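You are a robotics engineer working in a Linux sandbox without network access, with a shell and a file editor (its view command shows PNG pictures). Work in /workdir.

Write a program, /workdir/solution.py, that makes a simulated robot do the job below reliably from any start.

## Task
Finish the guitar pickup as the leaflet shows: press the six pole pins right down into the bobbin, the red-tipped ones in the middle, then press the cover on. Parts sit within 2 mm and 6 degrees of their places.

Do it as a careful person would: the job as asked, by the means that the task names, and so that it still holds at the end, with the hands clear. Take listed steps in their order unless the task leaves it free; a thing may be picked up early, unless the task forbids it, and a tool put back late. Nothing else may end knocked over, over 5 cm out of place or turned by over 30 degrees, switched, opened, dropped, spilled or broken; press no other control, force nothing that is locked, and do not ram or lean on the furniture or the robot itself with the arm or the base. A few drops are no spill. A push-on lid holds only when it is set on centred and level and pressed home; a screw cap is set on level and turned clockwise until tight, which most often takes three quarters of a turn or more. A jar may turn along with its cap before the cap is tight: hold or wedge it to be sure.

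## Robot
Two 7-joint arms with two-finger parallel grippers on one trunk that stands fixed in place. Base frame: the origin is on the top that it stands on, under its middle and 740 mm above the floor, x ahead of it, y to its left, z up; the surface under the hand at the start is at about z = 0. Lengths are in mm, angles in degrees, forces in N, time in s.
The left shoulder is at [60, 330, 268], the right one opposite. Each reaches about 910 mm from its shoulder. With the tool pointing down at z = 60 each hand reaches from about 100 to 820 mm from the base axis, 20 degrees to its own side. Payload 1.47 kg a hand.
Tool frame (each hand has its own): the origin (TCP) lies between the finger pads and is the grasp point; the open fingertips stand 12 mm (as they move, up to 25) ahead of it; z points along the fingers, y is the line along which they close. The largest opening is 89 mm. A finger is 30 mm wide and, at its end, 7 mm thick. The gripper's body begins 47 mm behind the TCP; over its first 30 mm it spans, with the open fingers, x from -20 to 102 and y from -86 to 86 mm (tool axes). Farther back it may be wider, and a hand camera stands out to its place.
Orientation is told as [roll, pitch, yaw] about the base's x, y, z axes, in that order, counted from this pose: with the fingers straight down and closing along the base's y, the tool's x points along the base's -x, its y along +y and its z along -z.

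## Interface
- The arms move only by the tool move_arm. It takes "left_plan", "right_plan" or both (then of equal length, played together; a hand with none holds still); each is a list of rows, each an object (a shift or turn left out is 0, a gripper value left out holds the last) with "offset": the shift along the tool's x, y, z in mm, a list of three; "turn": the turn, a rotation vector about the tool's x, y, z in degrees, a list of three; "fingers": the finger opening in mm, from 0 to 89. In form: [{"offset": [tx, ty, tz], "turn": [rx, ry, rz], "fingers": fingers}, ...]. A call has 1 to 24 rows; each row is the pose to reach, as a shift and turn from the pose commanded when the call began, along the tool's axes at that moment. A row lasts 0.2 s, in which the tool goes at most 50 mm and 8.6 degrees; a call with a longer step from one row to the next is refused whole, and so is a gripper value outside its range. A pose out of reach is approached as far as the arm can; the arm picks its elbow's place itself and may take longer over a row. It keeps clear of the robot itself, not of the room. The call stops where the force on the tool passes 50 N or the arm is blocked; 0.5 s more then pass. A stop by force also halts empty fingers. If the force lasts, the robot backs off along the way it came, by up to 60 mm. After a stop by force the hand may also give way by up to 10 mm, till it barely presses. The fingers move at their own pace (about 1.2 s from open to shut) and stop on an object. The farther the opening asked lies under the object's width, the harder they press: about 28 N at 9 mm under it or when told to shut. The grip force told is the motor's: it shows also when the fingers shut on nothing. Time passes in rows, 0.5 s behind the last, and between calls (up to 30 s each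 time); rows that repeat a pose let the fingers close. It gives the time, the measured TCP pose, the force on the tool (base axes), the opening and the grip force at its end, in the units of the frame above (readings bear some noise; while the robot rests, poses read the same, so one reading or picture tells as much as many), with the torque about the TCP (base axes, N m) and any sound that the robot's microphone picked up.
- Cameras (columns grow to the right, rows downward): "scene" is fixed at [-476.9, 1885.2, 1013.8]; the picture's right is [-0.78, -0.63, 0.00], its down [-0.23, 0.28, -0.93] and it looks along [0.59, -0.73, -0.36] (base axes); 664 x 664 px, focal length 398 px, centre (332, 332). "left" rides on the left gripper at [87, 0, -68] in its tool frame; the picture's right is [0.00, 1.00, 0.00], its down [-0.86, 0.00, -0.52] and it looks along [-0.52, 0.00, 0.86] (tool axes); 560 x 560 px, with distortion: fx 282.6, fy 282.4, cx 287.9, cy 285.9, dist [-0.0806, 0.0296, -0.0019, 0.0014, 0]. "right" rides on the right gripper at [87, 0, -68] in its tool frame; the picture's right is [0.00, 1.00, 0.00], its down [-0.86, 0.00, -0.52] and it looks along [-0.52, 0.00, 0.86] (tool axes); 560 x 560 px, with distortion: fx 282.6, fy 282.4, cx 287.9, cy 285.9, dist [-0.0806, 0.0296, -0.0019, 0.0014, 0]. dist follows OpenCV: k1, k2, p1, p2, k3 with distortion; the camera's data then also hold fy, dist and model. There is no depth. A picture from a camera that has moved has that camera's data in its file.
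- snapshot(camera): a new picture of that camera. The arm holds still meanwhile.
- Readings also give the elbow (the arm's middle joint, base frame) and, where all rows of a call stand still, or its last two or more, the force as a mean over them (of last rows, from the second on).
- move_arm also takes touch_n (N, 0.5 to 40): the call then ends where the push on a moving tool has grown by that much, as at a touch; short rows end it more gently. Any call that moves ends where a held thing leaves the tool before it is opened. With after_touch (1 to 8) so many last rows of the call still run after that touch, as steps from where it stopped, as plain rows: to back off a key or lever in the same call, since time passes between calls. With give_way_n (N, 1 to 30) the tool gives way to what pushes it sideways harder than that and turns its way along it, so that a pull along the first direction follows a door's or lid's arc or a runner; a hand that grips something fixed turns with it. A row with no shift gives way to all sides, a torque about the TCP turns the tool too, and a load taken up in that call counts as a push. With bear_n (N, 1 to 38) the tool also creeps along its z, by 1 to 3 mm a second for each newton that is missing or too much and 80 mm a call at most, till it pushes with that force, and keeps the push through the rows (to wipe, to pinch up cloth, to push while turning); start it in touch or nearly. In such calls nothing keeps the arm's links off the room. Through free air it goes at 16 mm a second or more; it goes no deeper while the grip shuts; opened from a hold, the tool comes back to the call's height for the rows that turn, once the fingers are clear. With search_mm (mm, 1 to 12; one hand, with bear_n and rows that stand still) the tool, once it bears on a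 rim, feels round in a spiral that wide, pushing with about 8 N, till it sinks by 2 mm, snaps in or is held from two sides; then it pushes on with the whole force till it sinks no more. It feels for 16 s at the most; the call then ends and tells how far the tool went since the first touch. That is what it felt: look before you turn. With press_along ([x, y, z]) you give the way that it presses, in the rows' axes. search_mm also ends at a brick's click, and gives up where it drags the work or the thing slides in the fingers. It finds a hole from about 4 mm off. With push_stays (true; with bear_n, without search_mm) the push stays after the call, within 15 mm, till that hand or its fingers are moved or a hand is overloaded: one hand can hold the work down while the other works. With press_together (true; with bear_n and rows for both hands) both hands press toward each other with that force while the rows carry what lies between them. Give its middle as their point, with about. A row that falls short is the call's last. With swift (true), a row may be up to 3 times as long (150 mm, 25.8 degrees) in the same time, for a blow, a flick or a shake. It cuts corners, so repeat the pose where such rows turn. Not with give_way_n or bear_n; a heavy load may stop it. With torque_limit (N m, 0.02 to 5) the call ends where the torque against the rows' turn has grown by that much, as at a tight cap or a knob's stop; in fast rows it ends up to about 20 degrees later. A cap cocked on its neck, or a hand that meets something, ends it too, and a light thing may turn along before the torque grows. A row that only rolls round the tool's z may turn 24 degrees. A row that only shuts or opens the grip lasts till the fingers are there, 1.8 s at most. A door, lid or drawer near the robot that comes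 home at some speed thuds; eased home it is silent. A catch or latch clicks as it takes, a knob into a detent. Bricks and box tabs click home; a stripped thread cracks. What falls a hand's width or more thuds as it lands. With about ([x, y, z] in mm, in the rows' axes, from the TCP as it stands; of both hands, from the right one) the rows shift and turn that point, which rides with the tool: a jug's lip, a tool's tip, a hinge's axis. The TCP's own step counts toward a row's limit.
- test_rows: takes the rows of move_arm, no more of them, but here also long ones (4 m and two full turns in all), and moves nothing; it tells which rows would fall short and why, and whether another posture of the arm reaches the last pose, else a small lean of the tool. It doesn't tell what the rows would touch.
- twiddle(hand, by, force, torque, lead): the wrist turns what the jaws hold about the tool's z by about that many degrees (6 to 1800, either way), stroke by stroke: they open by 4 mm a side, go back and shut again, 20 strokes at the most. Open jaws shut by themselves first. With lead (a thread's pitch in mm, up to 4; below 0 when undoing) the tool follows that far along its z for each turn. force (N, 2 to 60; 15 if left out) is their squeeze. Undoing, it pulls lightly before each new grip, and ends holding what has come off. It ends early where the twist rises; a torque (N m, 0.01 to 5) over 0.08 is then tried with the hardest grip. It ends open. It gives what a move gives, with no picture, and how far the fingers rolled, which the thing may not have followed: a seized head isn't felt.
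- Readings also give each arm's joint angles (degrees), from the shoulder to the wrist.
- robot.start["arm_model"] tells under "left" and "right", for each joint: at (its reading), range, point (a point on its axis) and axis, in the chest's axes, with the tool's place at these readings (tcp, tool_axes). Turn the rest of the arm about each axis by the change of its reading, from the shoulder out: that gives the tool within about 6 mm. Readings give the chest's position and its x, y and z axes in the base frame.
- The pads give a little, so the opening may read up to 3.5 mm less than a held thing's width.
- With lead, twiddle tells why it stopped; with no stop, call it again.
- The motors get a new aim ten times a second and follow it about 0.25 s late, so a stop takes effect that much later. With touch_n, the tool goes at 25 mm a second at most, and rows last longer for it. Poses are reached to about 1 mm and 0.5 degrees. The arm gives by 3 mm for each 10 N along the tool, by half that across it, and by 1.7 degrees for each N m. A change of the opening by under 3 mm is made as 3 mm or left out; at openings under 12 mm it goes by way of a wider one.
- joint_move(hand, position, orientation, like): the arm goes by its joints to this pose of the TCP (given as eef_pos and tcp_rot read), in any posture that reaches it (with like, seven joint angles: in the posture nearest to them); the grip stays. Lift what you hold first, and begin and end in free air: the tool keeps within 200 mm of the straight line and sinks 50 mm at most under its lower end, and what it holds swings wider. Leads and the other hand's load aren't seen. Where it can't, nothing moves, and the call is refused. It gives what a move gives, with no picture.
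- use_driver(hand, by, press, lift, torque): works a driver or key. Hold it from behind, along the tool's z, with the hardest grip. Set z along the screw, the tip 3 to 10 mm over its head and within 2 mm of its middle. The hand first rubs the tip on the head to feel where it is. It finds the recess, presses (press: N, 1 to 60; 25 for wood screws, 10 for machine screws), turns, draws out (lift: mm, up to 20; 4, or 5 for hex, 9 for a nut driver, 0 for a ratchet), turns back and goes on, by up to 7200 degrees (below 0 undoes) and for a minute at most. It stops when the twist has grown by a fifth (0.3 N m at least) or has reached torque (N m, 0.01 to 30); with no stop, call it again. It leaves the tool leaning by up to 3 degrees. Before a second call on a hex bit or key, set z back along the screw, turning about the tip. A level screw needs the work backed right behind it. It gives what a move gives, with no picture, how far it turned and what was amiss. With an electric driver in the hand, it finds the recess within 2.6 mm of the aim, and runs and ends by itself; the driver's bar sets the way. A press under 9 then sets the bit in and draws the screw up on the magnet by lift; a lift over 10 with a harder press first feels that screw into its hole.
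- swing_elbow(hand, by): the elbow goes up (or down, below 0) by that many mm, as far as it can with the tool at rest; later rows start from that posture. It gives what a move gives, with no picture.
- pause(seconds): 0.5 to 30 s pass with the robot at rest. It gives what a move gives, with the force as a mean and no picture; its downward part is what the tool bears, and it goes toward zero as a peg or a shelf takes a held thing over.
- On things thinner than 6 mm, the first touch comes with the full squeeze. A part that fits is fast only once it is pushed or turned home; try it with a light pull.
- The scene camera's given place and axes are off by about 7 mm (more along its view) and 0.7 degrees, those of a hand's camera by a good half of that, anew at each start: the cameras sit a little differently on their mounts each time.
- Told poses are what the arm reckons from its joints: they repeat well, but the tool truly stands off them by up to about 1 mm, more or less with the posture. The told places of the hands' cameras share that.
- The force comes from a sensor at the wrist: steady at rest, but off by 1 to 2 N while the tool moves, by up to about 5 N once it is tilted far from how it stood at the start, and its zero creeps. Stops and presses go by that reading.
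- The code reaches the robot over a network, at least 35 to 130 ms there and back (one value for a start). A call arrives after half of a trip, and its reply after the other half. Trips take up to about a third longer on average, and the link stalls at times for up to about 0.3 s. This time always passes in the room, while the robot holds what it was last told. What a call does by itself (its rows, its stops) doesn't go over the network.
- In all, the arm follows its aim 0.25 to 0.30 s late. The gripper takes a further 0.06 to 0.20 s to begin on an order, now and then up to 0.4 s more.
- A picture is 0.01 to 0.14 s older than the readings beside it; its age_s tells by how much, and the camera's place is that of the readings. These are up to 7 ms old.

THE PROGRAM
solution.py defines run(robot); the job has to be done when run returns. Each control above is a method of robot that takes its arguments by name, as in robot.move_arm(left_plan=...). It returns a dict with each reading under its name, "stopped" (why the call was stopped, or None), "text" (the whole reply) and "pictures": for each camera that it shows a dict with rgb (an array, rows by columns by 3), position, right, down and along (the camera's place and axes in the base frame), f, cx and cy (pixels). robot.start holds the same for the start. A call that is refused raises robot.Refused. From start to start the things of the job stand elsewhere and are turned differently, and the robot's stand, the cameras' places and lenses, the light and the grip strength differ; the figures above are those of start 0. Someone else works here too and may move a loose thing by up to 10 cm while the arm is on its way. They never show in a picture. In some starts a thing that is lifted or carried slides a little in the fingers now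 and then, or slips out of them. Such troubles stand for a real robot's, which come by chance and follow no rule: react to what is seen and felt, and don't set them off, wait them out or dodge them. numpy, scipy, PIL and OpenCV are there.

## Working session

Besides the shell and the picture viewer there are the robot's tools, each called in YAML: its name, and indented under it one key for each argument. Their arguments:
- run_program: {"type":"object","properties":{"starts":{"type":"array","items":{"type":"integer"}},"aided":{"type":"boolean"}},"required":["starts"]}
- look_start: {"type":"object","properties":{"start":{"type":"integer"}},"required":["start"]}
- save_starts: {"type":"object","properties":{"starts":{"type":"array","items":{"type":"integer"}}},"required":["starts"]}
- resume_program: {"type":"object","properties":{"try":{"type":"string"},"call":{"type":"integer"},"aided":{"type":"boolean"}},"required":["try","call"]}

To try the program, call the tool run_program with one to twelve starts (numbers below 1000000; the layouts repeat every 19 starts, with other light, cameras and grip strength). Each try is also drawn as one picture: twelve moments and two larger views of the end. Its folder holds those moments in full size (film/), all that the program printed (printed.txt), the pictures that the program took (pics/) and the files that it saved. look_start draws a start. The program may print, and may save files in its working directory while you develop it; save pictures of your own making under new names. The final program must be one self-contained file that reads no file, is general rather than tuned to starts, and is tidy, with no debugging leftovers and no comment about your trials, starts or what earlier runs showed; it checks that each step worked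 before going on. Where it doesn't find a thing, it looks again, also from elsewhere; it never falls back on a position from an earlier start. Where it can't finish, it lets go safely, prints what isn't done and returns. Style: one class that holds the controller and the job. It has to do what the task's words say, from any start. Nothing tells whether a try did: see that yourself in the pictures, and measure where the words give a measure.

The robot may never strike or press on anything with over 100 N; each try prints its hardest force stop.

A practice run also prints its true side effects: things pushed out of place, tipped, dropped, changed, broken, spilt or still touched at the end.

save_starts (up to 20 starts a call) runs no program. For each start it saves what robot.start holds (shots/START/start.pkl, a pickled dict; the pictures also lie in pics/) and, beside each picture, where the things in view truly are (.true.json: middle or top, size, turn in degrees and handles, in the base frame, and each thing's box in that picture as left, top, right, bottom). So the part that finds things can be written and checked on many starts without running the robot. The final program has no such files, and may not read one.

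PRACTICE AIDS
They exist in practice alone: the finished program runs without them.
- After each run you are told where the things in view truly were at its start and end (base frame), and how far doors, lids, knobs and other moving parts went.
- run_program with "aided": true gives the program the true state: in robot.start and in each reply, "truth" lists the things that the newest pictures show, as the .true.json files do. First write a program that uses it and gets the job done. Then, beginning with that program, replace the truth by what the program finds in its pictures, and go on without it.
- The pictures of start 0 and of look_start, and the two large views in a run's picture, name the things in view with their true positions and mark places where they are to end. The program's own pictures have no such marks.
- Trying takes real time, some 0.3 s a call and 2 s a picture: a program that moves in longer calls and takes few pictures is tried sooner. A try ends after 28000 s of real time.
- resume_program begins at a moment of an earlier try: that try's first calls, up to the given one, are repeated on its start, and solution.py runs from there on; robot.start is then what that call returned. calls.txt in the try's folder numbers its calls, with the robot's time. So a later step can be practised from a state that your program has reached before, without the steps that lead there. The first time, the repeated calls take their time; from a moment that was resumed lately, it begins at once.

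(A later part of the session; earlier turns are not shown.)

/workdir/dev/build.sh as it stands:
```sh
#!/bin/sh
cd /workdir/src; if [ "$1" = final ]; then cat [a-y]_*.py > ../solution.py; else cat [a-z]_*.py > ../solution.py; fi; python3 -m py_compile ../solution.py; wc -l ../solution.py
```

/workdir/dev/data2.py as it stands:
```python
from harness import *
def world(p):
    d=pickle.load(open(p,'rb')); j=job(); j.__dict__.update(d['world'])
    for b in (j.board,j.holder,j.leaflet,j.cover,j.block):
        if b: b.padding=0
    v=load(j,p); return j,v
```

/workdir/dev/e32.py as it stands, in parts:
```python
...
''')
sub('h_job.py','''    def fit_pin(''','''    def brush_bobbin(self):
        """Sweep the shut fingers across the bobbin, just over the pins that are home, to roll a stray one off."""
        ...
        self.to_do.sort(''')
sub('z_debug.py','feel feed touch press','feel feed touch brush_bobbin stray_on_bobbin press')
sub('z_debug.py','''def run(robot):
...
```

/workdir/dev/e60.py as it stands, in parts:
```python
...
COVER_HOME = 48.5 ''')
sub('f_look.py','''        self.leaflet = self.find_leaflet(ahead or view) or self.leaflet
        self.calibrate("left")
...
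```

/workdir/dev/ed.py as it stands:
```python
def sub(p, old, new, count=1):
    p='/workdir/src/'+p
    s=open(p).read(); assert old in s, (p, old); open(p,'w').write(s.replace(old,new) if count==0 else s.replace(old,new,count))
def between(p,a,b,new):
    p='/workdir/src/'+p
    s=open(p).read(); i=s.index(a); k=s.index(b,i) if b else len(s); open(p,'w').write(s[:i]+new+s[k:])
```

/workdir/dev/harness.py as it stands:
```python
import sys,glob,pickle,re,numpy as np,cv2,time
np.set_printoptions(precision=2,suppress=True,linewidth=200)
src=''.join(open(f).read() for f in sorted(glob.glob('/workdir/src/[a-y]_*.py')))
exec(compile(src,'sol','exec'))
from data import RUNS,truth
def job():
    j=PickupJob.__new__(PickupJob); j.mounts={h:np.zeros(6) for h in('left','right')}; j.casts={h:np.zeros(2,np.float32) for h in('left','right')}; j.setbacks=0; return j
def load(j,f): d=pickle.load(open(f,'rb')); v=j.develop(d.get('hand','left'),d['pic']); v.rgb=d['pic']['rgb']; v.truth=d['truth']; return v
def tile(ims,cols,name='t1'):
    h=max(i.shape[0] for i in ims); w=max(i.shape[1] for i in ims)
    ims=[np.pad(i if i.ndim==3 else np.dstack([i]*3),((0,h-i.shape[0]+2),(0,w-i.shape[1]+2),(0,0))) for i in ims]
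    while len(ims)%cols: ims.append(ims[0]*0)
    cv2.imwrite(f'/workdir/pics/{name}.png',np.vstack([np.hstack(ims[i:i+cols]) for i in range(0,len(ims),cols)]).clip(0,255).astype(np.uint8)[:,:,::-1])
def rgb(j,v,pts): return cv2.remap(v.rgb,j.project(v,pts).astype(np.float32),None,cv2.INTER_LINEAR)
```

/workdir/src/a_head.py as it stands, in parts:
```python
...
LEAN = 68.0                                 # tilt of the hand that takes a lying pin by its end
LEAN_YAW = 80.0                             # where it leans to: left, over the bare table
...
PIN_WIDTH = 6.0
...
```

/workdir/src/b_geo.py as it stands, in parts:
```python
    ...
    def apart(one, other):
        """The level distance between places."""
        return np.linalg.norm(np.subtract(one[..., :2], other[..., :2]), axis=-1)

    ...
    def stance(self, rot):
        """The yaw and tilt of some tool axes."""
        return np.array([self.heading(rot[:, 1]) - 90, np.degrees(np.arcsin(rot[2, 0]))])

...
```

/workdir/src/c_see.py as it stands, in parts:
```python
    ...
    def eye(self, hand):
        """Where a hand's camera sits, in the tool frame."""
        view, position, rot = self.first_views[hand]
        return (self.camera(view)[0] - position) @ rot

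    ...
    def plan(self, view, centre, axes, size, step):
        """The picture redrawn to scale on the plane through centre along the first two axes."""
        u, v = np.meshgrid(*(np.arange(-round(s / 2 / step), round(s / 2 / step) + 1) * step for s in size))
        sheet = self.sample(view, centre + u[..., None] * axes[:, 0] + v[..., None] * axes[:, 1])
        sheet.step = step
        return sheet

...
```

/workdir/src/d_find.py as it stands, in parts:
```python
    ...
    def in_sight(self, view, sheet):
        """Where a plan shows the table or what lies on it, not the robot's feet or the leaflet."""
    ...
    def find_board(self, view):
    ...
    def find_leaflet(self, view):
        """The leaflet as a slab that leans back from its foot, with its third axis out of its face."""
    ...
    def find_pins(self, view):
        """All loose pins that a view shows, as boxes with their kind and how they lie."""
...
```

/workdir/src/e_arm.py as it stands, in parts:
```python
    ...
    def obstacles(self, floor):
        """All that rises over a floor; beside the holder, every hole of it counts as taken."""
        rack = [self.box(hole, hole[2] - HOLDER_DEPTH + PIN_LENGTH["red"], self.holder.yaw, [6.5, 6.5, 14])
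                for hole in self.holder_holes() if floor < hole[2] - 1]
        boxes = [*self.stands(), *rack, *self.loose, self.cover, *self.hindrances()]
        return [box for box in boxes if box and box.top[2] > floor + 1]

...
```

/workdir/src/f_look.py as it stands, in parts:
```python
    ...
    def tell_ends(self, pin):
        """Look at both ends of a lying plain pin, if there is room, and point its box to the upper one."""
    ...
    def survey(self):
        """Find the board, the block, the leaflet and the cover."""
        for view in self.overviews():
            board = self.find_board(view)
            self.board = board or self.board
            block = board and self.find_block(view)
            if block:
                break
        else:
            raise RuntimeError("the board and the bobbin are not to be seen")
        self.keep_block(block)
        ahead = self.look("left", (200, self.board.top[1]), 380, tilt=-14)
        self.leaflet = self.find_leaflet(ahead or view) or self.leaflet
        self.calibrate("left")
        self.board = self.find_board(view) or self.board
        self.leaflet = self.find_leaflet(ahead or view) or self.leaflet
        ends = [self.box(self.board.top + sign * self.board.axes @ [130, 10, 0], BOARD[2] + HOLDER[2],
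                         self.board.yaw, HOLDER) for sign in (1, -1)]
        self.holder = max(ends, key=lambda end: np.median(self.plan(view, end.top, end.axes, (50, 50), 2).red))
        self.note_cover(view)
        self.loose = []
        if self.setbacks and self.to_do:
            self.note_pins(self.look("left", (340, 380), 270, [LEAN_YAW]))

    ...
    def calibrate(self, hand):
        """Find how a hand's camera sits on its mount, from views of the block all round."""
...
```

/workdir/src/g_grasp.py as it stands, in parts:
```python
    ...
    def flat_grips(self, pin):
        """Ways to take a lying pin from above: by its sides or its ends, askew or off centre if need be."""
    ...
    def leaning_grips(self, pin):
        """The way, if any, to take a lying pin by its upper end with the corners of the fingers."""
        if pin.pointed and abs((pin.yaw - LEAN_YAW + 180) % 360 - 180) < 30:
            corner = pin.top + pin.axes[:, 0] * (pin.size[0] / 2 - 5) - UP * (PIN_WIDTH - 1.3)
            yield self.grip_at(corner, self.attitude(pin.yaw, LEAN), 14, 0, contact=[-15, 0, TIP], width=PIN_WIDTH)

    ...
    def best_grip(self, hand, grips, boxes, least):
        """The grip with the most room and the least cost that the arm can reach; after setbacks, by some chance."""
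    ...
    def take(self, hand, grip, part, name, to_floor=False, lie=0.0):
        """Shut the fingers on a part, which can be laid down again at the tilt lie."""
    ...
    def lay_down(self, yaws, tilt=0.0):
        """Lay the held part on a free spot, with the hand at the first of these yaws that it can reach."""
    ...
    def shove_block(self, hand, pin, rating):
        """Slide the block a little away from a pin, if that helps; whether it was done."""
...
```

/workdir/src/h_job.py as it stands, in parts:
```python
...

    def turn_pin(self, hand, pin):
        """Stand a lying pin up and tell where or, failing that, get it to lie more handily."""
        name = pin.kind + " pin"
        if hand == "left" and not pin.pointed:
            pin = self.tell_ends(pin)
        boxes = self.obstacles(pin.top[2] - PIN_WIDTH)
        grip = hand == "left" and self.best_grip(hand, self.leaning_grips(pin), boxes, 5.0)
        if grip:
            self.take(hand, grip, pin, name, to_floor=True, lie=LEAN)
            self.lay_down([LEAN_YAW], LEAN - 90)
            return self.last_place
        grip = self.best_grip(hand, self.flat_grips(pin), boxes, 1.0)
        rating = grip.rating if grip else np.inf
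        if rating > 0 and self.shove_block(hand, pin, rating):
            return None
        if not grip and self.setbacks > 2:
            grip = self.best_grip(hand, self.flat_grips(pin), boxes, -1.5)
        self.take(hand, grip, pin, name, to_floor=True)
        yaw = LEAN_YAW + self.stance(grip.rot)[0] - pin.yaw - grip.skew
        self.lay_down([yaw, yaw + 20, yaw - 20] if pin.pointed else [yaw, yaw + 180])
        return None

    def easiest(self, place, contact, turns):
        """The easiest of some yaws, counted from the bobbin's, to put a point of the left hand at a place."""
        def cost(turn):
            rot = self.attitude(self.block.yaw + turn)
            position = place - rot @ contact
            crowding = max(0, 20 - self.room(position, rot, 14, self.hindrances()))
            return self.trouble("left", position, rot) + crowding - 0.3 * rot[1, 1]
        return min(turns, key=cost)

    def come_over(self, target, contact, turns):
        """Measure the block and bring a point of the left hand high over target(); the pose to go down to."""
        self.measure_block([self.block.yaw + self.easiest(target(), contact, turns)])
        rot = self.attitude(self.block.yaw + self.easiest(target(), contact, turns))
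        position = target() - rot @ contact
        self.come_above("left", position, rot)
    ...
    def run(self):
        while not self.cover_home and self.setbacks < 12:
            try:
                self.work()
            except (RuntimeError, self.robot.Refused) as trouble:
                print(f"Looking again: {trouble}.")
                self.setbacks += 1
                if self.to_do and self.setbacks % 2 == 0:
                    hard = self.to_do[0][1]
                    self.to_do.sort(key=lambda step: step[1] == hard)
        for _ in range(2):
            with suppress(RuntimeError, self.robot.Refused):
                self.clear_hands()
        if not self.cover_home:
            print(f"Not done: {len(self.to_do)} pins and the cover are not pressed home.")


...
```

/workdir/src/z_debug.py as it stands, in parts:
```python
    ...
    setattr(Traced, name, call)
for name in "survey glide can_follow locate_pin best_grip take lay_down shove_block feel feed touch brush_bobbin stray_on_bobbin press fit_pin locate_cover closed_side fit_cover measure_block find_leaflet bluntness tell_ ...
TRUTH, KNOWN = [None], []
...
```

```bash
cd /workdir/dev; export OMP_NUM_THREADS=1 OPENBLAS_NUM_THREADS=1; cat > e61.py <<'E'
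from ed import *
sub('h_job.py','''        if not grip and self.setbacks > 2:
            grip = self.best_grip(hand, self.flat_grips(pin), boxes, -1.5)
''','''        grip = grip or self.best_grip(hand, self.flat_grips(pin), boxes, -0.75 * min(self.setbacks, 2))
''')
sub('f_look.py','''        self.leaflet = self.find_leaflet(ahead or view) or self.leaflet
        self.calibrate("left")
        self.board = self.find_board(view) or self.board
        self.leaflet = self.find_leaflet(ahead or view) or self.leaflet
''','''        for _ in range(2):                      # the same pictures tell more once the camera is calibrated
            self.board = self.find_board(view) or self.board
            self.leaflet = self.find_leaflet(ahead or view) or self.leaflet
            self.calibrate("left")
''')
E
python e61.py; cd ..; sh dev/build.sh; python -c "import solution"
```

```text
1492 ../solution.py
```

run_program:
  starts: [327,322,340,341]
  aided: true

```text
start 327: the program ran to its end; ended at 1346 s after 661 calls; force stops 0; side effects: none; picture: runs/042_start327/film.png
truly, at the start (base frame, mm): clamped pickup bobbin middle [245.0, -10.0, 29.0], turned -90.0 degrees; plain pole pin middle [186.0, 169.0, 13.0], turned -95.0 degrees; plain pole pin middle [221.0, 73.0, 13.0], turned -119.0 degrees; red-tipped pole pin middle [209.0, 161.0, 13.0], turned 74.0 degrees; red-tipped pole pin middle [261.0, 96.0, 23.0], turned -90.0 degrees; plain pole pin middle [303.0, 191.0, 3.0], turned -158.0 degrees; plain pole pin middle [300.0, 102.0, 13.0], turned -124.0 degrees; cream pickup cover middle [210.0, -121.0, 17.0], turned 7.0 degrees; pickup leaflet middle [517.0, -84.0, 133.0], turned -76.0 degrees; pickup board middle [255.0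, -10.0, 9.0], turned -90.0 degrees
truly, at the end (base frame, mm): clamped pickup bobbin middle [245.0, -27.0, 29.0], turned -90.0 degrees; plain pole pin middle [245.0, -11.0, 41.0], turned 102.0 degrees; plain pole pin middle [245.0, -53.0, 41.0], turned -116.0 degrees; red-tipped pole pin middle [245.0, -32.0, 42.0], turned 5.0 degrees; red-tipped pole pin middle [245.0, -21.0, 42.0], turned 91.0 degrees; plain pole pin middle [245.0, -42.0, 41.0], turned 63.0 degrees; plain pole pin middle [245.0, -1.0, 41.0], turned 91.0 degrees; cream pickup cover middle [245.0, -27.0, 41.0], turned -90.0 degrees; pickup board middle [255.0, -10.0, 9.0], turned -90.0 degrees; pickup leaflet middle [517.0, -84.0, 133.0], turned -76.0 degrees
Looking again: there is no room to take the red pin.
Looking again: there is no room to take the red pin.
Looking again: the fingers didn't get the plain pin.
Looking again: the fingers didn't get the plain pin.

start 322: the program ran to its end; ended at 1589 s after 930 calls; force stops 0; side effects: none; picture: runs/042_start322/film.png
truly, at the start (base frame, mm): clamped pickup bobbin middle [256.0, -210.0, 29.0], turned -110.0 degrees; red-tipped pole pin middle [338.0, -134.0, 13.0], turned -110.0 degrees; plain pole pin middle [272.0, -11.0, 3.0], turned 69.0 degrees; plain pole pin middle [301.0, -80.0, 13.0], turned 121.0 degrees; cream pickup cover middle [249.0, -407.0, 14.0], turned -146.0 degrees; pickup leaflet middle [520.0, -311.0, 133.0], turned -96.0 degrees; pickup board middle [253.0, -207.0, 9.0], turned -91.0 degrees
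truly, at the end (base frame, mm): clamped pickup bobbin middle [256.0, -210.0, 29.0], turned -110.0 degrees; plain pole pin middle [251.0, -225.0, 41.0], turned -110.0 degrees; plain pole pin middle [262.0, -195.0, 41.0], turned -84.0 degrees; red-tipped pole pin middle [255.0, -215.0, 42.0], turned -109.0 degrees; red-tipped pole pin middle [258.0, -205.0, 42.0], turned 20.0 degrees; plain pole pin middle [265.0, -186.0, 41.0], turned 17.0 degrees; plain pole pin middle [248.0, -235.0, 41.0], turned -129.0 degrees; cream pickup cover middle [256.0, -210.0, 41.0], turned 70.0 degrees; pickup board middle [253.0, -207.0, 9.0], turned -91.0 degrees; pickup leaflet middle [520.0, -311.0, 133.0], turned -96.0 degrees
Looking again: the fingers didn't get the red pin.
Looking again: the red pin left the fingers.
Looking again: the plain pin left the fingers.
Looking again: the plain pin left the fingers.
Looking again: the cover left the fingers.

start 340: the program ran to its end; ended at 1044 s after 548 calls; force stops 0; side effects: none; picture: runs/042_start340/film.png
truly, at the start (base frame, mm): clamped pickup bobbin middle [253.0, -16.0, 29.0], turned -86.0 degrees; plain pole pin middle [234.0, 182.0, 3.0], turned -137.0 degrees; plain pole pin middle [230.0, 89.0, 22.0], turned -86.0 degrees; red-tipped pole pin middle [227.0, 155.0, 13.0], turned -123.0 degrees; red-tipped pole pin middle [315.0, 25.0, 13.0], turned 171.0 degrees; plain pole pin middle [310.0, 171.0, 13.0], turned -160.0 degrees; plain pole pin middle [260.0, 115.0, 22.0], turned -86.0 degrees; cream pickup cover middle [201.0, -128.0, 17.0], turned -6.0 degrees; pickup leaflet middle [547.0, 47.0, 133.0], turned -89.0 degrees; pickup board middle [263.0, -15.0, 9.0], turned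 -86.0 degrees
truly, at the end (base frame, mm): clamped pickup bobbin middle [253.0, -16.0, 29.0], turned -86.0 degrees; plain pole pin middle [255.0, -42.0, 41.0], turned 178.0 degrees; plain pole pin middle [254.0, -32.0, 41.0], turned -87.0 degrees; red-tipped pole pin middle [253.0, -21.0, 42.0], turned -80.0 degrees; red-tipped pole pin middle [253.0, -11.0, 42.0], turned 60.0 degrees; plain pole pin middle [251.0, 10.0, 41.0], turned 121.0 degrees; plain pole pin middle [252.0, -1.0, 41.0], turned 80.0 degrees; cream pickup cover middle [253.0, -16.0, 41.0], turned -86.0 degrees; pickup board middle [263.0, -16.0, 9.0], turned -86.0 degrees; pickup leaflet middle [547.0, 47.0, 133.0], turned -89.0 degrees
Looking again: the plain pin left the fingers.

start 341: the program ran to its end; ended at 959 s after 624 calls; force stops 0; side effects: none; picture: runs/042_start341/film.png
truly, at the start (base frame, mm): clamped pickup bobbin middle [256.0, -210.0, 29.0], turned -110.0 degrees; plain pole pin middle [228.0, -100.0, 22.0], turned -90.0 degrees; red-tipped pole pin middle [338.0, -134.0, 13.0], turned -110.0 degrees; plain pole pin middle [301.0, -80.0, 13.0], turned 121.0 degrees; cream pickup cover middle [250.0, -407.0, 14.0], turned -146.0 degrees; pickup leaflet middle [520.0, -311.0, 133.0], turned -96.0 degrees; pickup board middle [253.0, -207.0, 9.0], turned -90.0 degrees
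truly, at the end (base frame, mm): clamped pickup bobbin middle [257.0, -210.0, 29.0], turned -110.0 degrees; plain pole pin middle [251.0, -225.0, 41.0], turned -110.0 degrees; plain pole pin middle [262.0, -195.0, 41.0], turned -129.0 degrees; red-tipped pole pin middle [255.0, -215.0, 42.0], turned -110.0 degrees; red-tipped pole pin middle [258.0, -205.0, 42.0], turned -132.0 degrees; plain pole pin middle [266.0, -186.0, 41.0], turned 137.0 degrees; plain pole pin middle [248.0, -234.0, 41.0], turned -138.0 degrees; cream pickup cover middle [257.0, -210.0, 41.0], turned 70.0 degrees; pickup board middle [254.0, -207.0, 9.0], turned -90.0 degrees; pickup leaflet middle [520.0, -311.0, 133.0], turned -96.0 degrees
Looking again: the cover left the fingers.
```

```bash
cd /workdir; grep -n "RAISED\|locate_pin\|best_grip.*<\|shove\|END" runs/042_start327/trace.txt | cut -c1-250 | head -70
```

```text
41:  48.0 locate_pin (red) -> (<top=[261.9  96.5  32. ] yaw=90.23 padding=0.00 kind=red standing=True>, left)
42:  48.0 best_grip (left, , 0.00) -> <position=[261.9  96.5  50.3] opening=14 cost=0.00 width=6.00 room=25.81 rating=-3.00 aside=[-0.  1. -0.]>
119: 141.4 locate_pin (red) -> (<top=[210.4 160.6  16. ] yaw=162.62 padding=0.00 kind=red standing=False pointed=True>, right)
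126: 141.4 shove_block (right, <top=[210.4 160.6  16. ] yaw=162.62 padding=0.00 kind=red standing=False pointed=True>, inf) -> False
128: 141.4 take RAISED there is no room to take the red pin
129: 141.4 fit_pin RAISED there is no room to take the red pin
153: 193.3 locate_pin (red) -> (<top=[210.3 161.5  16. ] yaw=163.54 padding=0.00 kind=red standing=False pointed=True>, left)
162: 193.3 shove_block (left, <top=[210.3 161.5  16. ] yaw=163.54 padding=0.00 kind=red standing=False pointed=True>, inf) -> False
164: 193.3 take RAISED there is no room to take the red pin
165: 193.3 fit_pin RAISED there is no room to take the red pin
192: 257.1 locate_pin (plain) -> (<top=[186.1 168.1  16. ] yaw=5.48 padding=0.00 kind=plain standing=False pointed=False>, right)
193: 257.1 best_grip (right, , 1.00) -> <position=[180.1 167.5  35.6] opening=13.00 cost=0.24 width=6.00 skew=0 room=3.91 rating=-2.52 aside=[-1.  -0.1  0. ]>
223: 308.1 locate_pin (plain) -> (<top=[319.6 340.1   6. ] yaw=81.05 padding=0.00 kind=plain standing=False pointed=False>, left)
240: 331.6 best_grip (left, , 5.00) -> <position=[322.8 360.3  24.3] opening=14 cost=0 width=6.00 room=129.23 rating=-2.85 aside=[ 0.1  0.4 -0. ]>
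269: 371.3 locate_pin (plain) -> (<top=[345.  336.9  17. ] yaw=90.19 padding=0.00 kind=plain standing=True>, left)
270: 371.3 best_grip (left, , 0.00) -> <position=[345.  336.9  35.3] opening=14 cost=0.00 width=6.00 room=110.09 rating=-2.80 aside=[-0.  1. -0.]>
328: 440.5 locate_pin (plain) -> (<top=[304.1 192.2   6. ] yaw=21.71 padding=0.00 kind=plain standing=False pointed=False>, left)
331: 440.5 best_grip (left, , 1.00) -> <position=[301.3 203.8  25.4] opening=24.67 cost=1.28 width=17.00 skew=-8 room=4.75 rating=-1.59 aside=[-0.2  1.  -0. ]>
359: 480.5 locate_pin (plain) -> (<top=[345.6 339.9   6. ] yaw=83.72 padding=0.00 kind=plain standing=False pointed=False>, left)
376: 504.0 best_grip (left, , 5.00) -> <position=[347.8 360.2  24.3] opening=14 cost=0 width=6.00 room=151.80 rating=-3.00 aside=[ 0.   0.4 -0. ]>
405: 543.1 locate_pin (plain) -> (<top=[345.3 336.4  17. ] yaw=90.05 padding=0.00 kind=plain standing=True>, left)
406: 543.1 best_grip (left, , 0.00) -> <position=[345.3 336.4  35.3] opening=14 cost=0.00 width=6.00 room=109.44 rating=-3.00 aside=[-0.  1. -0.]>
464: 614.0 locate_pin (plain) -> (<top=[300.2 102.9  16. ] yaw=85.47 padding=0.00 kind=plain standing=False pointed=False>, left)
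467: 614.0 best_grip (left, , 1.00) -> <position=[300.2 102.9  35.6] opening=9.50 cost=0.50 width=6.00 skew=0 room=3.44 rating=-2.50 aside=[ 0.1  1.  -0. ]>
479: 631.0 take RAISED the fingers didn't get the plain pin
480: 631.0 fit_pin RAISED the fingers didn't get the plain pin
511: 672.5 locate_pin (plain) -> (<top=[371.9  72.   17. ] yaw=90.13 padding=0.00 kind=plain standing=True>, left)
512: 672.5 best_grip (left, , 0.00) -> <position=[362.9  72.   35.3] opening=14 cost=1.00 width=6.00 room=6.79 rating=-1.75 aside=[-1. -0.  0.]>
524: 691.1 take RAISED the fingers didn't get the plain pin
525: 691.1 fit_pin RAISED the fingers didn't get the plain pin
561: 736.7 locate_pin (red) -> (<top=[210.1 160.9  16. ] yaw=162.62 padding=0.00 kind=red standing=False pointed=True>, right)
562: 736.7 best_grip (right, , 1.00) -> <position=[192.9 166.3  35.6] opening=13.00 cost=0.72 width=6.00 skew=0 room=8.21 rating=-2.18 aside=[-1.   0.3  0. ]>
592: 783.7 locate_pin (red) -> (<top=[345.5 291.6   6. ] yaw=79.63 padding=0.00 kind=red standing=False pointed=True>, left)
593: 783.7 best_grip (left, , 5.00) -> <position=[349.4 312.6  24.3] opening=14 cost=0 width=6.00 room=105.35 rating=-2.84 aside=[ 0.1  0.4 -0. ]>
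621: 819.9 locate_pin (red) -> (<top=[346.2 336.4  19. ] yaw=90.09 padding=0.00 kind=red standing=True>, left)
622: 819.9 best_grip (left, , 0.00) -> <position=[346.2 336.4  37.3] opening=14 cost=0.00 width=6.00 room=121.11 rating=-2.75 aside=[-1. -0. -0.]>
679: 892.1 locate_pin (plain) -> (<top=[371.7  71.6   6. ] yaw=95.05 padding=0.00 kind=plain standing=False pointed=False>, left)
682: 892.1 best_grip (left, , 1.00) -> <position=[363.   69.6  25.4] opening=24.67 cost=1.16 width=17.00 skew=8 room=3.32 rating=-1.84 aside=[ 1.   0.2 -0. ]>
710: 932.8 locate_pin (plain) -> (<top=[345.4 339.6   6. ] yaw=76.60 padding=0.00 kind=plain standing=False pointed=False>, left)
727: 956.1 best_grip (left, , 5.00) -> <position=[350.2 359.4  24.3] opening=14 cost=0 width=6.00 room=150.60 rating=-3.00 aside=[ 0.1  0.4 -0. ]>
756: 994.9 locate_pin (plain) -> (<top=[346.  336.3  17. ] yaw=90.17 padding=0.00 kind=plain standing=True>, left)
757: 994.9 best_grip (left, , 0.00) -> <position=[346.  336.3  35.3] opening=14 cost=0.00 width=6.00 room=108.51 rating=-3.00 aside=[-0.  1. -0.]>
815:1065.9 locate_pin (plain) -> (<top=[221.6  72.1  16. ] yaw=147.05 padding=0.00 kind=plain standing=False pointed=False>, left)
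819:1065.9 best_grip (left, , 1.00) -> <position=[215.1  62.   35.4] opening=24.00 cost=1.08 width=17.00 skew=0 room=3.33 rating=-1.92 aside=[0.5 0.8 0. ]>
822:1065.9 best_grip (left, , 1.00) -> <position=[215.1  62.   35.4] opening=24.00 cost=1.08 width=17.00 skew=0 room=3.93 rating=-1.92 aside=[-0.5 -0.8 -0. ]>
823:1065.9 best_grip (left, , 1.00) -> <position=[213.7  63.   35.4] opening=24.67 cost=1.28 width=17.00 skew=-8 room=1.69 rating=-0.41 aside=[-0.7 -0.8 -0. ]>
825:1065.9 best_grip (left, 2.00) -> <position=[245.6  66.7  51.3] opening=0 cost=0 width=0 room=2.50 rating=-2.50 aside=[-1. -0.  0.]>
838:1109.7 shove_block (left, <top=[221.6  72.1  16. ] yaw=147.05 padding=0.00 kind=plain standing=False pointed=False>, inf) -> True
842:1111.3 locate_pin (plain) -> (<top=[221.4  72.6  16. ] yaw=148.21 padding=0.00 kind=plain standing=False pointed=False>, left)
845:1111.3 best_grip (left, , 1.00) -> <position=[217.8  64.3  35.4] opening=24.67 cost=1.16 width=17.00 skew=8 room=2.67 rating=-1.52 aside=[-0.4 -0.9 -0. ]>
873:1156.2 locate_pin (plain) -> (<top=[345.9 339.3   6. ] yaw=76.45 padding=0.00 kind=plain standing=False pointed=False>, left)
890:1179.8 best_grip (left, , 5.00) -> <position=[350.7 359.1  24.3] opening=14 cost=0 width=6.00 room=150.36 rating=-3.00 aside=[ 0.1  0.4 -0. ]>
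919:1219.3 locate_pin (plain) -> (<top=[344.8 336.9  17. ] yaw=90.23 padding=0.00 kind=plain standing=True>, left)
920:1219.3 best_grip (left, , 0.00) -> <position=[344.8 336.9  35.3] opening=14 cost=0.00 width=6.00 room=109.51 rating=-3.00 aside=[-0.  1. -0.]>
979:1282.9 best_grip (left, , 0.50) -> <position=[ 203.1 -121.6   38.4] opening=36.00 cost=0.40 width=20.00 room=2.93 rating=-2.53 aside=[-1.  -0.1  0. ]>
1025:1339.6 END {'left': array([ -5. ,   2.8, -13.5,  -0.2,   0.2,  -0.3]), 'right': array([-2.1,  0.4,  6.2,  0.3, -0.5,  0. ])} cpu 226.09644360099998
```

```bash
cd /workdir; grep -n -B22 "didn't get" runs/042_start322/trace.txt | cut -c1-230 | head -40
```

```text
121- 140.6     mv7 touc=2.0 l [345.2, 340.2, 25.1] [0.1, 0.3, 80.2] F [0.3, -0.3, 0.1] op 6.1 row 6: TOUCH 
122- 140.6 feel (left, [345.  340.   22.3]) -> 2.80
123- 141.8     mv1 fing=15.1 l [345.2, 340.3, 25.4] [0.1, 0.2, 80.2] F [-0.4, 0.1, 1.2] op 14.7  
124- 143.3     mv4 l [344.5, 340.3, 44.7] [0.1, 0.2, 80.2] F [0.1, -0.3, -0.1] op 14.7  
125- 145.2     mv6 l [344.3, 340.0, 134.8] [0.0, 0.1, 80.2] F [0.0, 0.0, -0.1] op 14.7  
126- 145.2 lay_down () -> None
127- 145.2 glide (left, [359.6 420.9  88.6], R) -> False
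128- 147.2     swing l [359.9, 421.6, 87.9] [0.0, 8.1, 80.0] F [0.0, -0.1, -0.4] op 14.7  
129- 147.2 pic 16 red-t[345, 340, 3] y170 t90;
130- 147.2 locate_pin (red) -> (<top=[344.4 340.1   6. ] yaw=80.39 padding=0.00 kind=red standing=False pointed=True>, left)
131- 147.2 best_grip (left, , 5.00) -> <position=[348.  361.2  24.3] opening=14 cost=0 width=6.00 room=154.30 rating=-3.00 aside=[ 0.1  0.4 -0. ]>
132- 147.2 glide (left, [348.  361.2  24.3], R) -> False
133- 149.1     mv4 l [359.6, 420.7, 137.0] [0.0, 7.9, 80.0] F [0.2, -0.2, -0.1] op 14.7  
134- 150.2     swing l [359.7, 420.8, 190.4] [0.1, -0.1, 79.9] F [0.3, -0.2, -0.1] op 14.7  
135- 151.8     swing l [347.9, 361.8, 132.7] [-0.1, 68.0, 80.5] F [-0.2, -0.1, -0.3] op 14.7  
136- 152.9     mv2 l [347.9, 360.5, 101.2] [0.0, 68.1, 80.4] F [0.2, -0.3, -0.2] op 14.7  
137- 156.5     mv15 touc=6 l [347.6, 361.2, 35.3] [-0.2, 68.1, 80.3] F [0.5, -0.2, -0.3] op 14.7  
138- 159.5     mv13 touc=2.0 l [348.1, 362.0, 24.0] [-0.2, 68.1, 80.3] F [0.1, 0.1, 0.4] op 14.7 row 12: TOUCH 
139- 159.5 feel (left, [348.  361.2  21.3]) -> 2.69
140- 160.7     mv1 fing=0.0 l [348.1, 362.0, 24.0] [-0.2, 68.1, 80.3] F [0.1, -0.3, -0.2] op 0.0  
141- 161.5     mv1 l [348.1, 362.0, 24.0] [-0.2, 68.1, 80.3] F [0.1, 0.0, -0.4] op 0.0  
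142- 162.8     mv1 fing=14.0 l [348.1, 361.9, 24.0] [-0.1, 68.1, 79.9] F [0.1, -0.3, 0.1] op 14.1  
143: 162.8 take RAISED the fingers didn't get the red pin
144: 162.8 fit_pin RAISED the fingers didn't get the red pin
```

```bash
cd /workdir; sed -n 145,175p runs/042_start322/trace.txt | grep "pic\|locate" | cut -c1-230; echo; sed -n 460,530p runs/042_start327/trace.txt | cut -c1-200
```

```text
 168.0 pic 17 red-t[421, 275, 3] y169 t90;
 170.2 pic 18
 178.4 pic 19
 183.1 pic 20
 185.9 pic 21
 194.8 pic 22
 202.9 pic 23

 609.8 pic 47 plain[245, -26, 41] y62 t1;
 609.8 glide (left, [376.2 107.9  97. ], R) -> False
 614.0     swing l [376.4, 108.2, 97.0] [0.1, 8.1, 0.1] F [-0.4, 0.1, -0.6] op 0.0  
 614.0 pic 48
 614.0 locate_pin (plain) -> (<top=[300.2 102.9  16. ] yaw=85.47 padding=0.00 kind=plain standing=False pointed=False>, left)
 614.0 tell_ends (<top=[300.2 102.9  16. ] yaw=85.47 padding=0.00 kind=plain standing=False pointed=False>) -> <top=[300.2 102.9  16. ] yaw=85.47 padding=0.00 kind=plain standing=False pointed=False>
 614.0 best_grip (left, , 5.00) -> None
 614.0 best_grip (left, , 1.00) -> <position=[300.2 102.9  35.6] opening=9.50 cost=0.50 width=6.00 skew=0 room=3.44 rating=-2.50 aside=[ 0.1  1.  -0. ]>
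 614.0 glide (left, [300.2 102.9  35.6], R) -> False
 616.5     mv3 l [375.6, 108.1, 136.6] [0.0, 7.8, 0.2] F [-0.3, 0.0, -0.7] op 0.0  
 619.3     swing l [300.4, 103.1, 134.8] [0.1, 0.0, 85.7] F [0.0, 0.1, -0.9] op 0.0  
 620.5     mv1 fing=9.5 l [300.3, 103.1, 134.6] [0.1, 0.0, 85.7] F [0.0, 0.0, -1.0] op 10.1  
 621.6     mv2 l [299.8, 102.8, 102.1] [0.1, 0.0, 85.2] F [-0.1, 0.4, -0.6] op 10.1  
 624.8     mv13 touc=6 l [300.7, 102.7, 46.5] [-0.4, -0.1, 85.7] F [0.0, 0.4, -0.6] op 10.1  
 627.9     mv13 touc=2.0 l [300.1, 103.0, 34.9] [-0.3, -0.1, 85.7] F [0.4, 0.3, 0.2] op 10.1 row 12: TOUCH 
 627.9 feel (left, [300.2 102.9  32.6]) -> 2.30
 629.1     mv1 fing=0.0 l [300.1, 103.0, 34.8] [-0.3, -0.1, 85.7] F [0.3, 0.2, -0.3] op 0.0  
 630.0     mv1 l [300.1, 103.0, 34.9] [-0.3, -0.1, 85.7] F [0.5, 0.2, -0.3] op 0.0  
 631.0     mv1 fing=9.5 l [300.1, 103.0, 34.9] [-0.3, -0.1, 85.7] F [0.3, 0.4, -0.2] op 10.1  
 631.0 take RAISED the fingers didn't get the plain pin
 631.0 fit_pin RAISED the fingers didn't get the plain pin
 632.9     mv6 l [300.4, 103.3, 134.3] [-0.4, -0.1, 85.7] F [-0.3, 0.1, -0.9] op 10.1  
 632.9 glide (left, [316.5 -85.  291. ], R) -> False
 635.2     swing l [316.0, -84.5, 291.6] [0.2, 8.1, -0.1] F [0.1, 0.4, -0.3] op 10.1  
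 635.2 pic 49 plain[371, 71, 3] y6 t90;
 635.2 glide (left, [304.2  -5.3 326.1], R) -> False
 637.8     swing l [304.2, -4.9, 326.4] [-0.2, -14.0, 0.1] F [0.3, 0.3, -1.2] op 10.1  
 637.8 pic 50
 637.8 find_leaflet (<hand=left position=[207.7  -4.9 368.7]>) -> <top=[508.1 -89.9 137.1] padding=0.00>
 637.8 find_leaflet (<hand=left position=[207.7  -4.9 368.7]>) -> <top=[508.1 -89.9 137.1] padding=0.00>
 637.8 glide (left, [348.3 456.2 181. ], R) -> False
 649.0     swing l [347.9, 456.6, 180.7] [-0.2, 8.3, 80.1] F [-0.1, -0.6, -0.8] op 10.1  
 649.0 pic 51
 649.0 survey () -> None
 649.0 glide (left, [323.1  -5.5 143. ], R) -> False
 653.4     swing l [323.0, -5.1, 142.6] [0.0, 8.0, -0.2] F [0.1, 0.3, -0.7] op 10.1  
 653.4 pic 52
 653.4 measure_block () -> <hand=left position=[249.4  -5.6 218.4]> <top=[245.9 -10.1  32. ] yaw=-89.72 padding=0.00> [-0.72, 0.84, 0.66, -1.23, 0.69, -1.28]
 653.4 stray_on_bobbin (<hand=left position=[249.4  -5.6 218.4]>) -> False
 653.4 glide (right, [373.8 105.4 112.3], R) -> False
 655.9     swing l [299.6, 534.0, 302.2] [0.0, 0.0, 59.5] F [0.0, 0.3, -0.5] op 10.1  
 658.4     swing r [373.1, 105.7, 111.5] [0.0, 7.9, 0.0] F [-0.2, 0.2, -0.4] op 14.8  
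 658.4 pic 53
 658.4 glide (left, [386.5 113.3 181. ], R) -> False
 660.3     mv3 r [374.1, 105.2, 136.9] [0.0, 7.9, 0.0] F [0.2, 0.0, -0.6] op 14.8  
 662.6     swing r [299.1, -533.8, 300.8] [0.4, -0.2, -59.5] F [0.0, 0.2, -0.4] op 14.8  
 665.1     swing l [386.7, 114.3, 181.1] [-0.1, 7.8, -0.1] F [0.0, 0.2, -0.8] op 10.1  
 665.1 pic 54
 665.1 glide (left, [295.5  66.8  87. ], R) -> False
 672.5     swing l [295.7, 67.0, 87.1] [0.2, 7.9, -179.9] F [0.2, 0.4, -0.7] op 10.1  
 672.5 pic 55
 672.5 locate_pin (plain) -> (<top=[371.9  72.   17. ] yaw=90.13 padding=0.00 kind=plain standing=True>, left)
 672.5 best_grip (left, , 0.00) -> <position=[362.9  72.   35.3] opening=14 cost=1.00 width=6.00 room=6.79 rating=-1.75 aside=[-1. -0.  0.]>
 672.5 glide (left, [362.9  72.   35.3], R) -> False
 674.6     mv4 l [295.6, 66.3, 136.0] [0.2, 7.9, -179.9] F [0.1, 0.4, -0.9] op 10.1  
 679.4     swing l [362.8, 71.7, 134.1] [0.0, 0.0, -0.1] F [0.1, 0.2, -0.6] op 10.1  
 680.8     mv1 fing=14.0 l [362.8, 71.7, 134.1] [0.0, 0.0, -0.1] F [0.0, 0.2, -0.5] op 14.1  
 681.8     mv2 l [363.2, 72.7, 102.4] [0.0, 0.0, 0.4] F [0.1, 0.4, -0.6] op 14.1  
 685.1     mv13 touc=6 l [362.7, 71.7, 45.8] [0.1, 0.0, -0.1] F [0.0, 0.0, -0.7] op 14.1  
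 687.8     mv10 touc=2.0 l [362.8, 71.6, 35.7] [0.1, 0.0, -0.1] F [-0.4, 0.2, -0.5] op 14.1  
 687.8 feel (left, [362.9  72.   35.3]) -> None
 689.0     mv1 fing=0.0 l [362.8, 71.6, 35.7] [0.1, 0.0, -0.1] F [0.0, 0.3, -0.3] op 0.0  
 689.9     mv1 l [362.8, 71.6, 35.7] [0.1, 0.0, -0.1] F [-0.2, 0.2, -0.6] op 0.0  
 691.1     mv1 fing=14.0 l [362.8, 71.6, 35.7] [0.1, 0.0, -0.1] F [-0.1, 0.0, -0.6] op 14.1  
 691.1 take RAISED the fingers didn't get the plain pin
 691.1 fit_pin RAISED the fingers didn't get the plain pin
 693.0     mv6 l [363.2, 71.9, 134.4] [0.1, 0.0, -0.1] F [0.0, -0.1, -0.8] op 14.1  
 693.0 glide (left, [316.5 -85.  291. ], R) -> False
 694.8     swing l [315.9, -84.9, 291.0] [-0.2, 7.8, -0.1] F [-0.1, 0.1, -0.5] op 14.1  
 694.8 pic 56
 694.8 glide (left, [304.2  -4.9 326.1], R) -> False
```

```bash
cd /workdir/dev; export OMP_NUM_THREADS=1 OPENBLAS_NUM_THREADS=1; cat > c53.py <<'E'
from data2 import *
ims=[]
for n in (54,55):
    j,v=world('/workdir/runs/042_start327/p%03d.pkl'%n)
    s=j.plan(v,np.array([371,71,13.]),np.eye(3),(120,120),0.3)
    ims+=[v.rgb[:400],rgb(j,v,s.points),rgb(j,v,s.points)*j.in_sight(v,s)[...,None]]
    print([(p.top,p.standing,p.kind) for p in j.find_pins(v)])
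tile(ims,3)
E
python c53.py
```

```text
[(array([210.16, 161.96,  16.  ]), False, 'red'), (array([371.98,  71.83,   6.  ]), False, 'plain'), (array([221.71,  72.24,  16.  ]), False, 'plain')]
[(array([371.89,  72.  ,  17.  ]), True, 'plain')]
```

View /workdir/pics/t1.png

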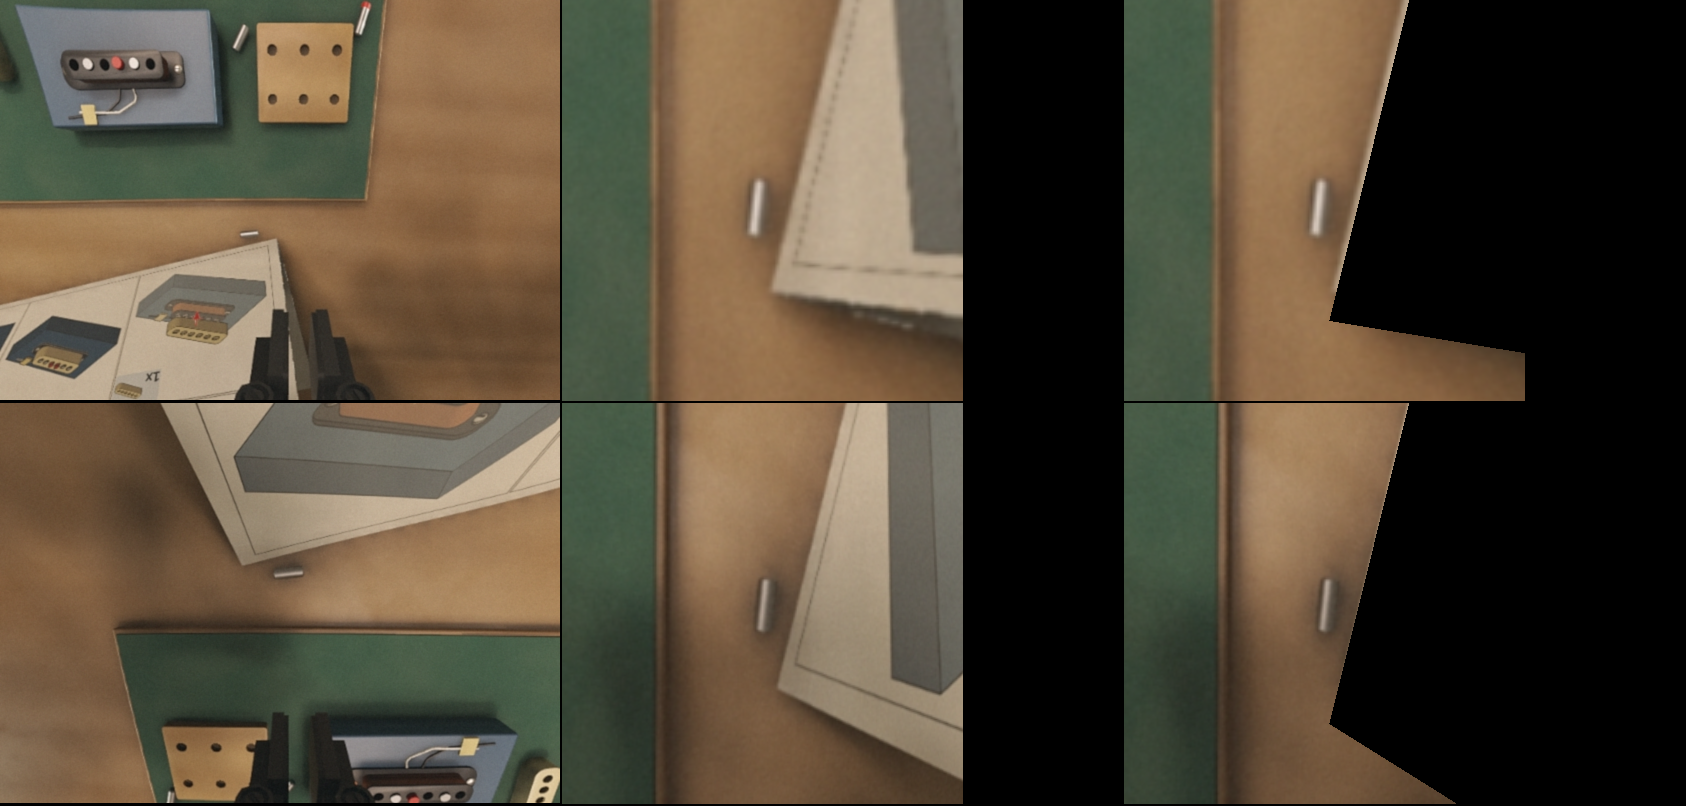

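```bash
cd /workdir/dev; export OMP_NUM_THREADS=1 OPENBLAS_NUM_THREADS=1; cat > c54.py <<'E'
from data2 import *
ims=[]
for r,n in (('042_start340',2),('042_start341',2)):
    j,v=world('/workdir/runs/%s/p%03d.pkl'%(r,n)); k,_=world('/workdir/runs/%s/p012.pkl'%r)
    ims.append(cv2.resize(v.rgb[::-1,::-1],None,fx=1.6,fy=1.6,interpolation=cv2.INTER_CUBIC))
tile(ims,2)
E
python c54.py; ls /workdir/start0/pics; ls /workdir/runs/042_start327/film
```

```text
000_left.json
000_left.png
000_right.json
000_right.png
000_scene.json
000_scene.png
00_0s.png
01_48s.png
02_77s.png
03_118s.png
04_238s.png
05_334s.png
06_414s.png
07_574s.png
08_787s.png
09_1025s.png
10_1156s.png
11_1346s.png
```

View /workdir/pics/t1.png

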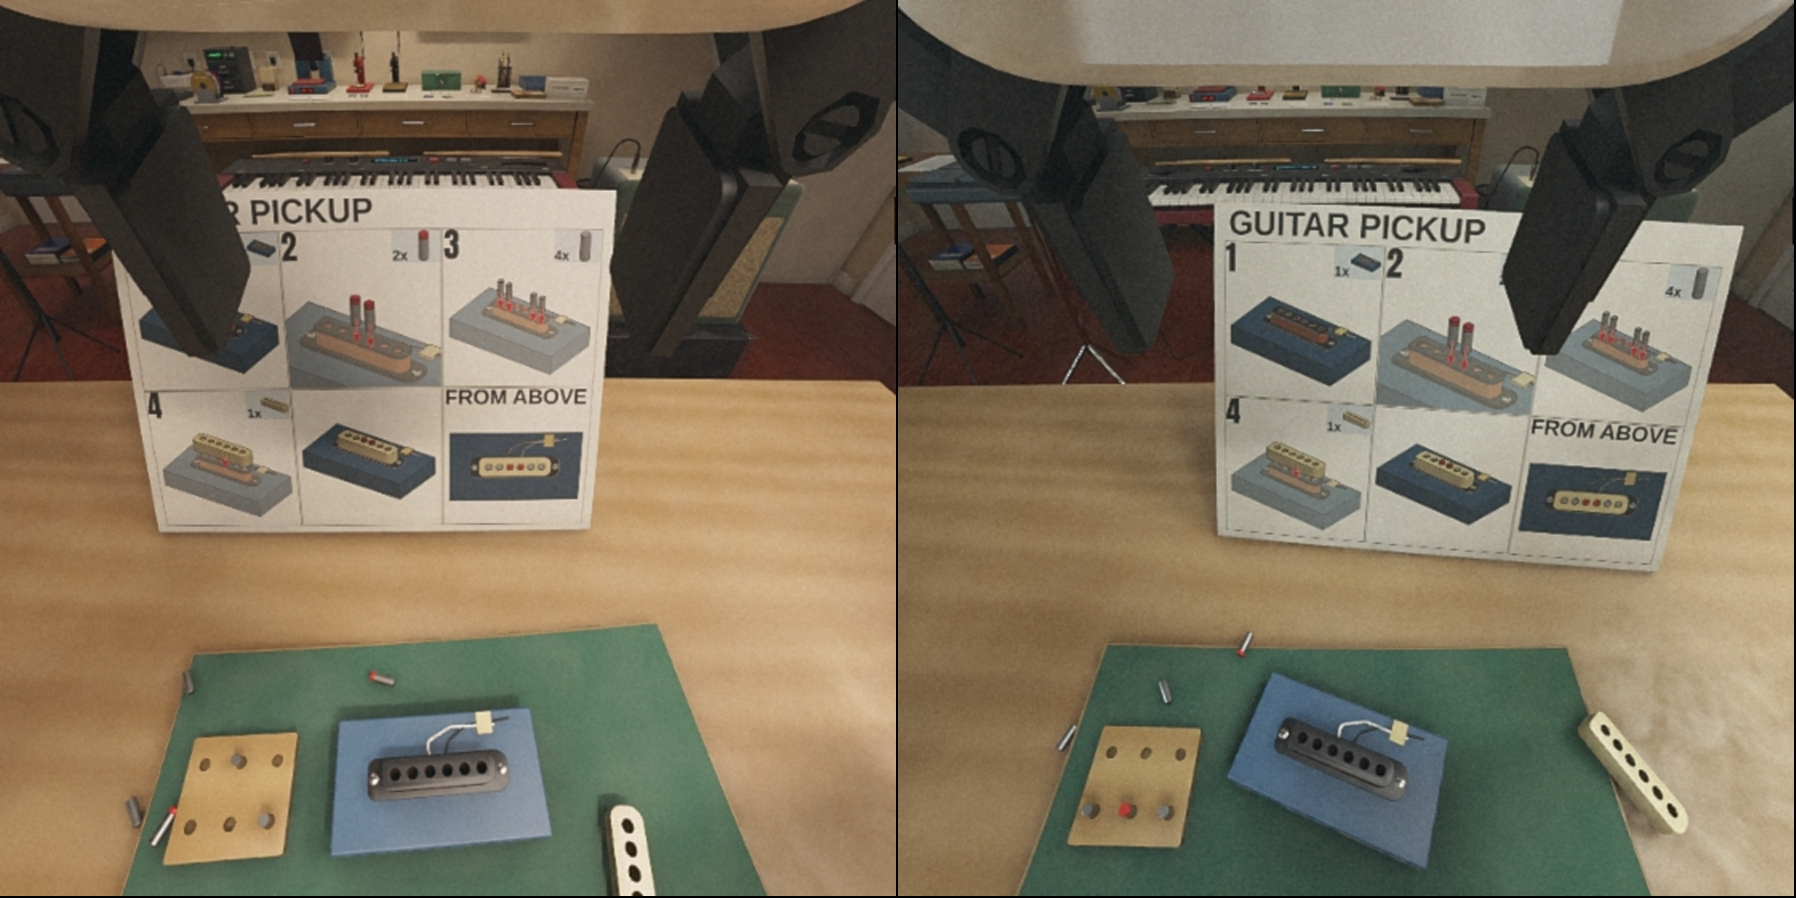

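```bash
cd /workdir/dev; export OMP_NUM_THREADS=1 OPENBLAS_NUM_THREADS=1; cat > e62.py <<'E'
from ed import *
between('h_job.py','    def turn_pin(','    def easiest(','''    def turn_pin(self, hand, pin):
        """Stand a lying pin up and tell where or, failing that, get it to lie more handily."""
        if hand == "left" and not pin.pointed:
            pin = self.tell_ends(pin)
        boxes = self.obstacles(pin.top[2] - PIN_WIDTH)
        grip = hand == "left" and self.best_grip(hand, self.leaning_grips(pin), boxes, 5.0)
        if grip:
            self.take(hand, grip, pin, pin.kind + " pin", to_floor=True, lie=LEAN)
            self.lay_down([LEAN_YAW], LEAN - 90)
            return self.last_place
        grip = self.best_grip(hand, self.flat_grips(pin), boxes, 1.0)
        rating = grip.rating if grip else np.inf
        if rating <= 0 or not (self.move_neighbour(hand, pin, rating) or self.shove_block(hand, pin, rating)):
            least = -0.75 * min(self.setbacks, 2)
            self.move_pin(hand, pin, grip or self.best_grip(hand, self.flat_grips(pin), boxes, least))
        return None

    def move_pin(self, hand, pin, grip):
        """Bring a lying pin to a free spot, in line with the leaning hand."""
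        self.take(hand, grip, pin, pin.kind + " pin", to_floor=True)
        yaw = LEAN_YAW + self.stance(grip.rot)[0] - pin.yaw - grip.skew
        self.lay_down([yaw, yaw + 20, yaw - 20] if pin.pointed else [yaw, yaw + 180])

    def move_neighbour(self, hand, pin, rating):
        """Take away a pin that lies close by, if it has a grip with a clearly better rating; whether it was done."""
        for other in self.loose:
            if not other.standing and self.apart(other.top, pin.top) < 45:
                boxes = [pin, *(box for box in self.obstacles(other.top[2] - PIN_WIDTH) if box is not other)]
                grip = self.best_grip(hand, self.flat_grips(other), boxes, 1.0)
                if grip and grip.rating < rating - 1:
                    self.loose, self.tried = [pin, *(one for one in self.loose if one is not other)], []
                    self.move_pin(hand, other, grip)
                    return True
        return False

''')
sub('h_job.py','''                if self.to_do and self.setbacks % 2 == 0:
                    hard = self.to_do[0][1]
                    self.to_do.sort(key=lambda step: step[1] == hard)
''','')
sub('z_debug.py','take lay_down shove_block','take lay_down move_neighbour shove_block')
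E
python e62.py; cd ..; sh dev/build.sh; python -c "import solution"; grep -c "no room" runs/0[34]*/trace.txt | grep -v ":0"; grep -l "no red pin is to be had" runs/0[34]*/trace.txt
```

```text
1503 ../solution.py
runs/036_start132/trace.txt:6
runs/036_start137/trace.txt:4
runs/038_start303/trace.txt:24
runs/041_start321/trace.txt:2
runs/041_start322/trace.txt:10
runs/042_start327/trace.txt:4
runs/035_start127/trace.txt
```

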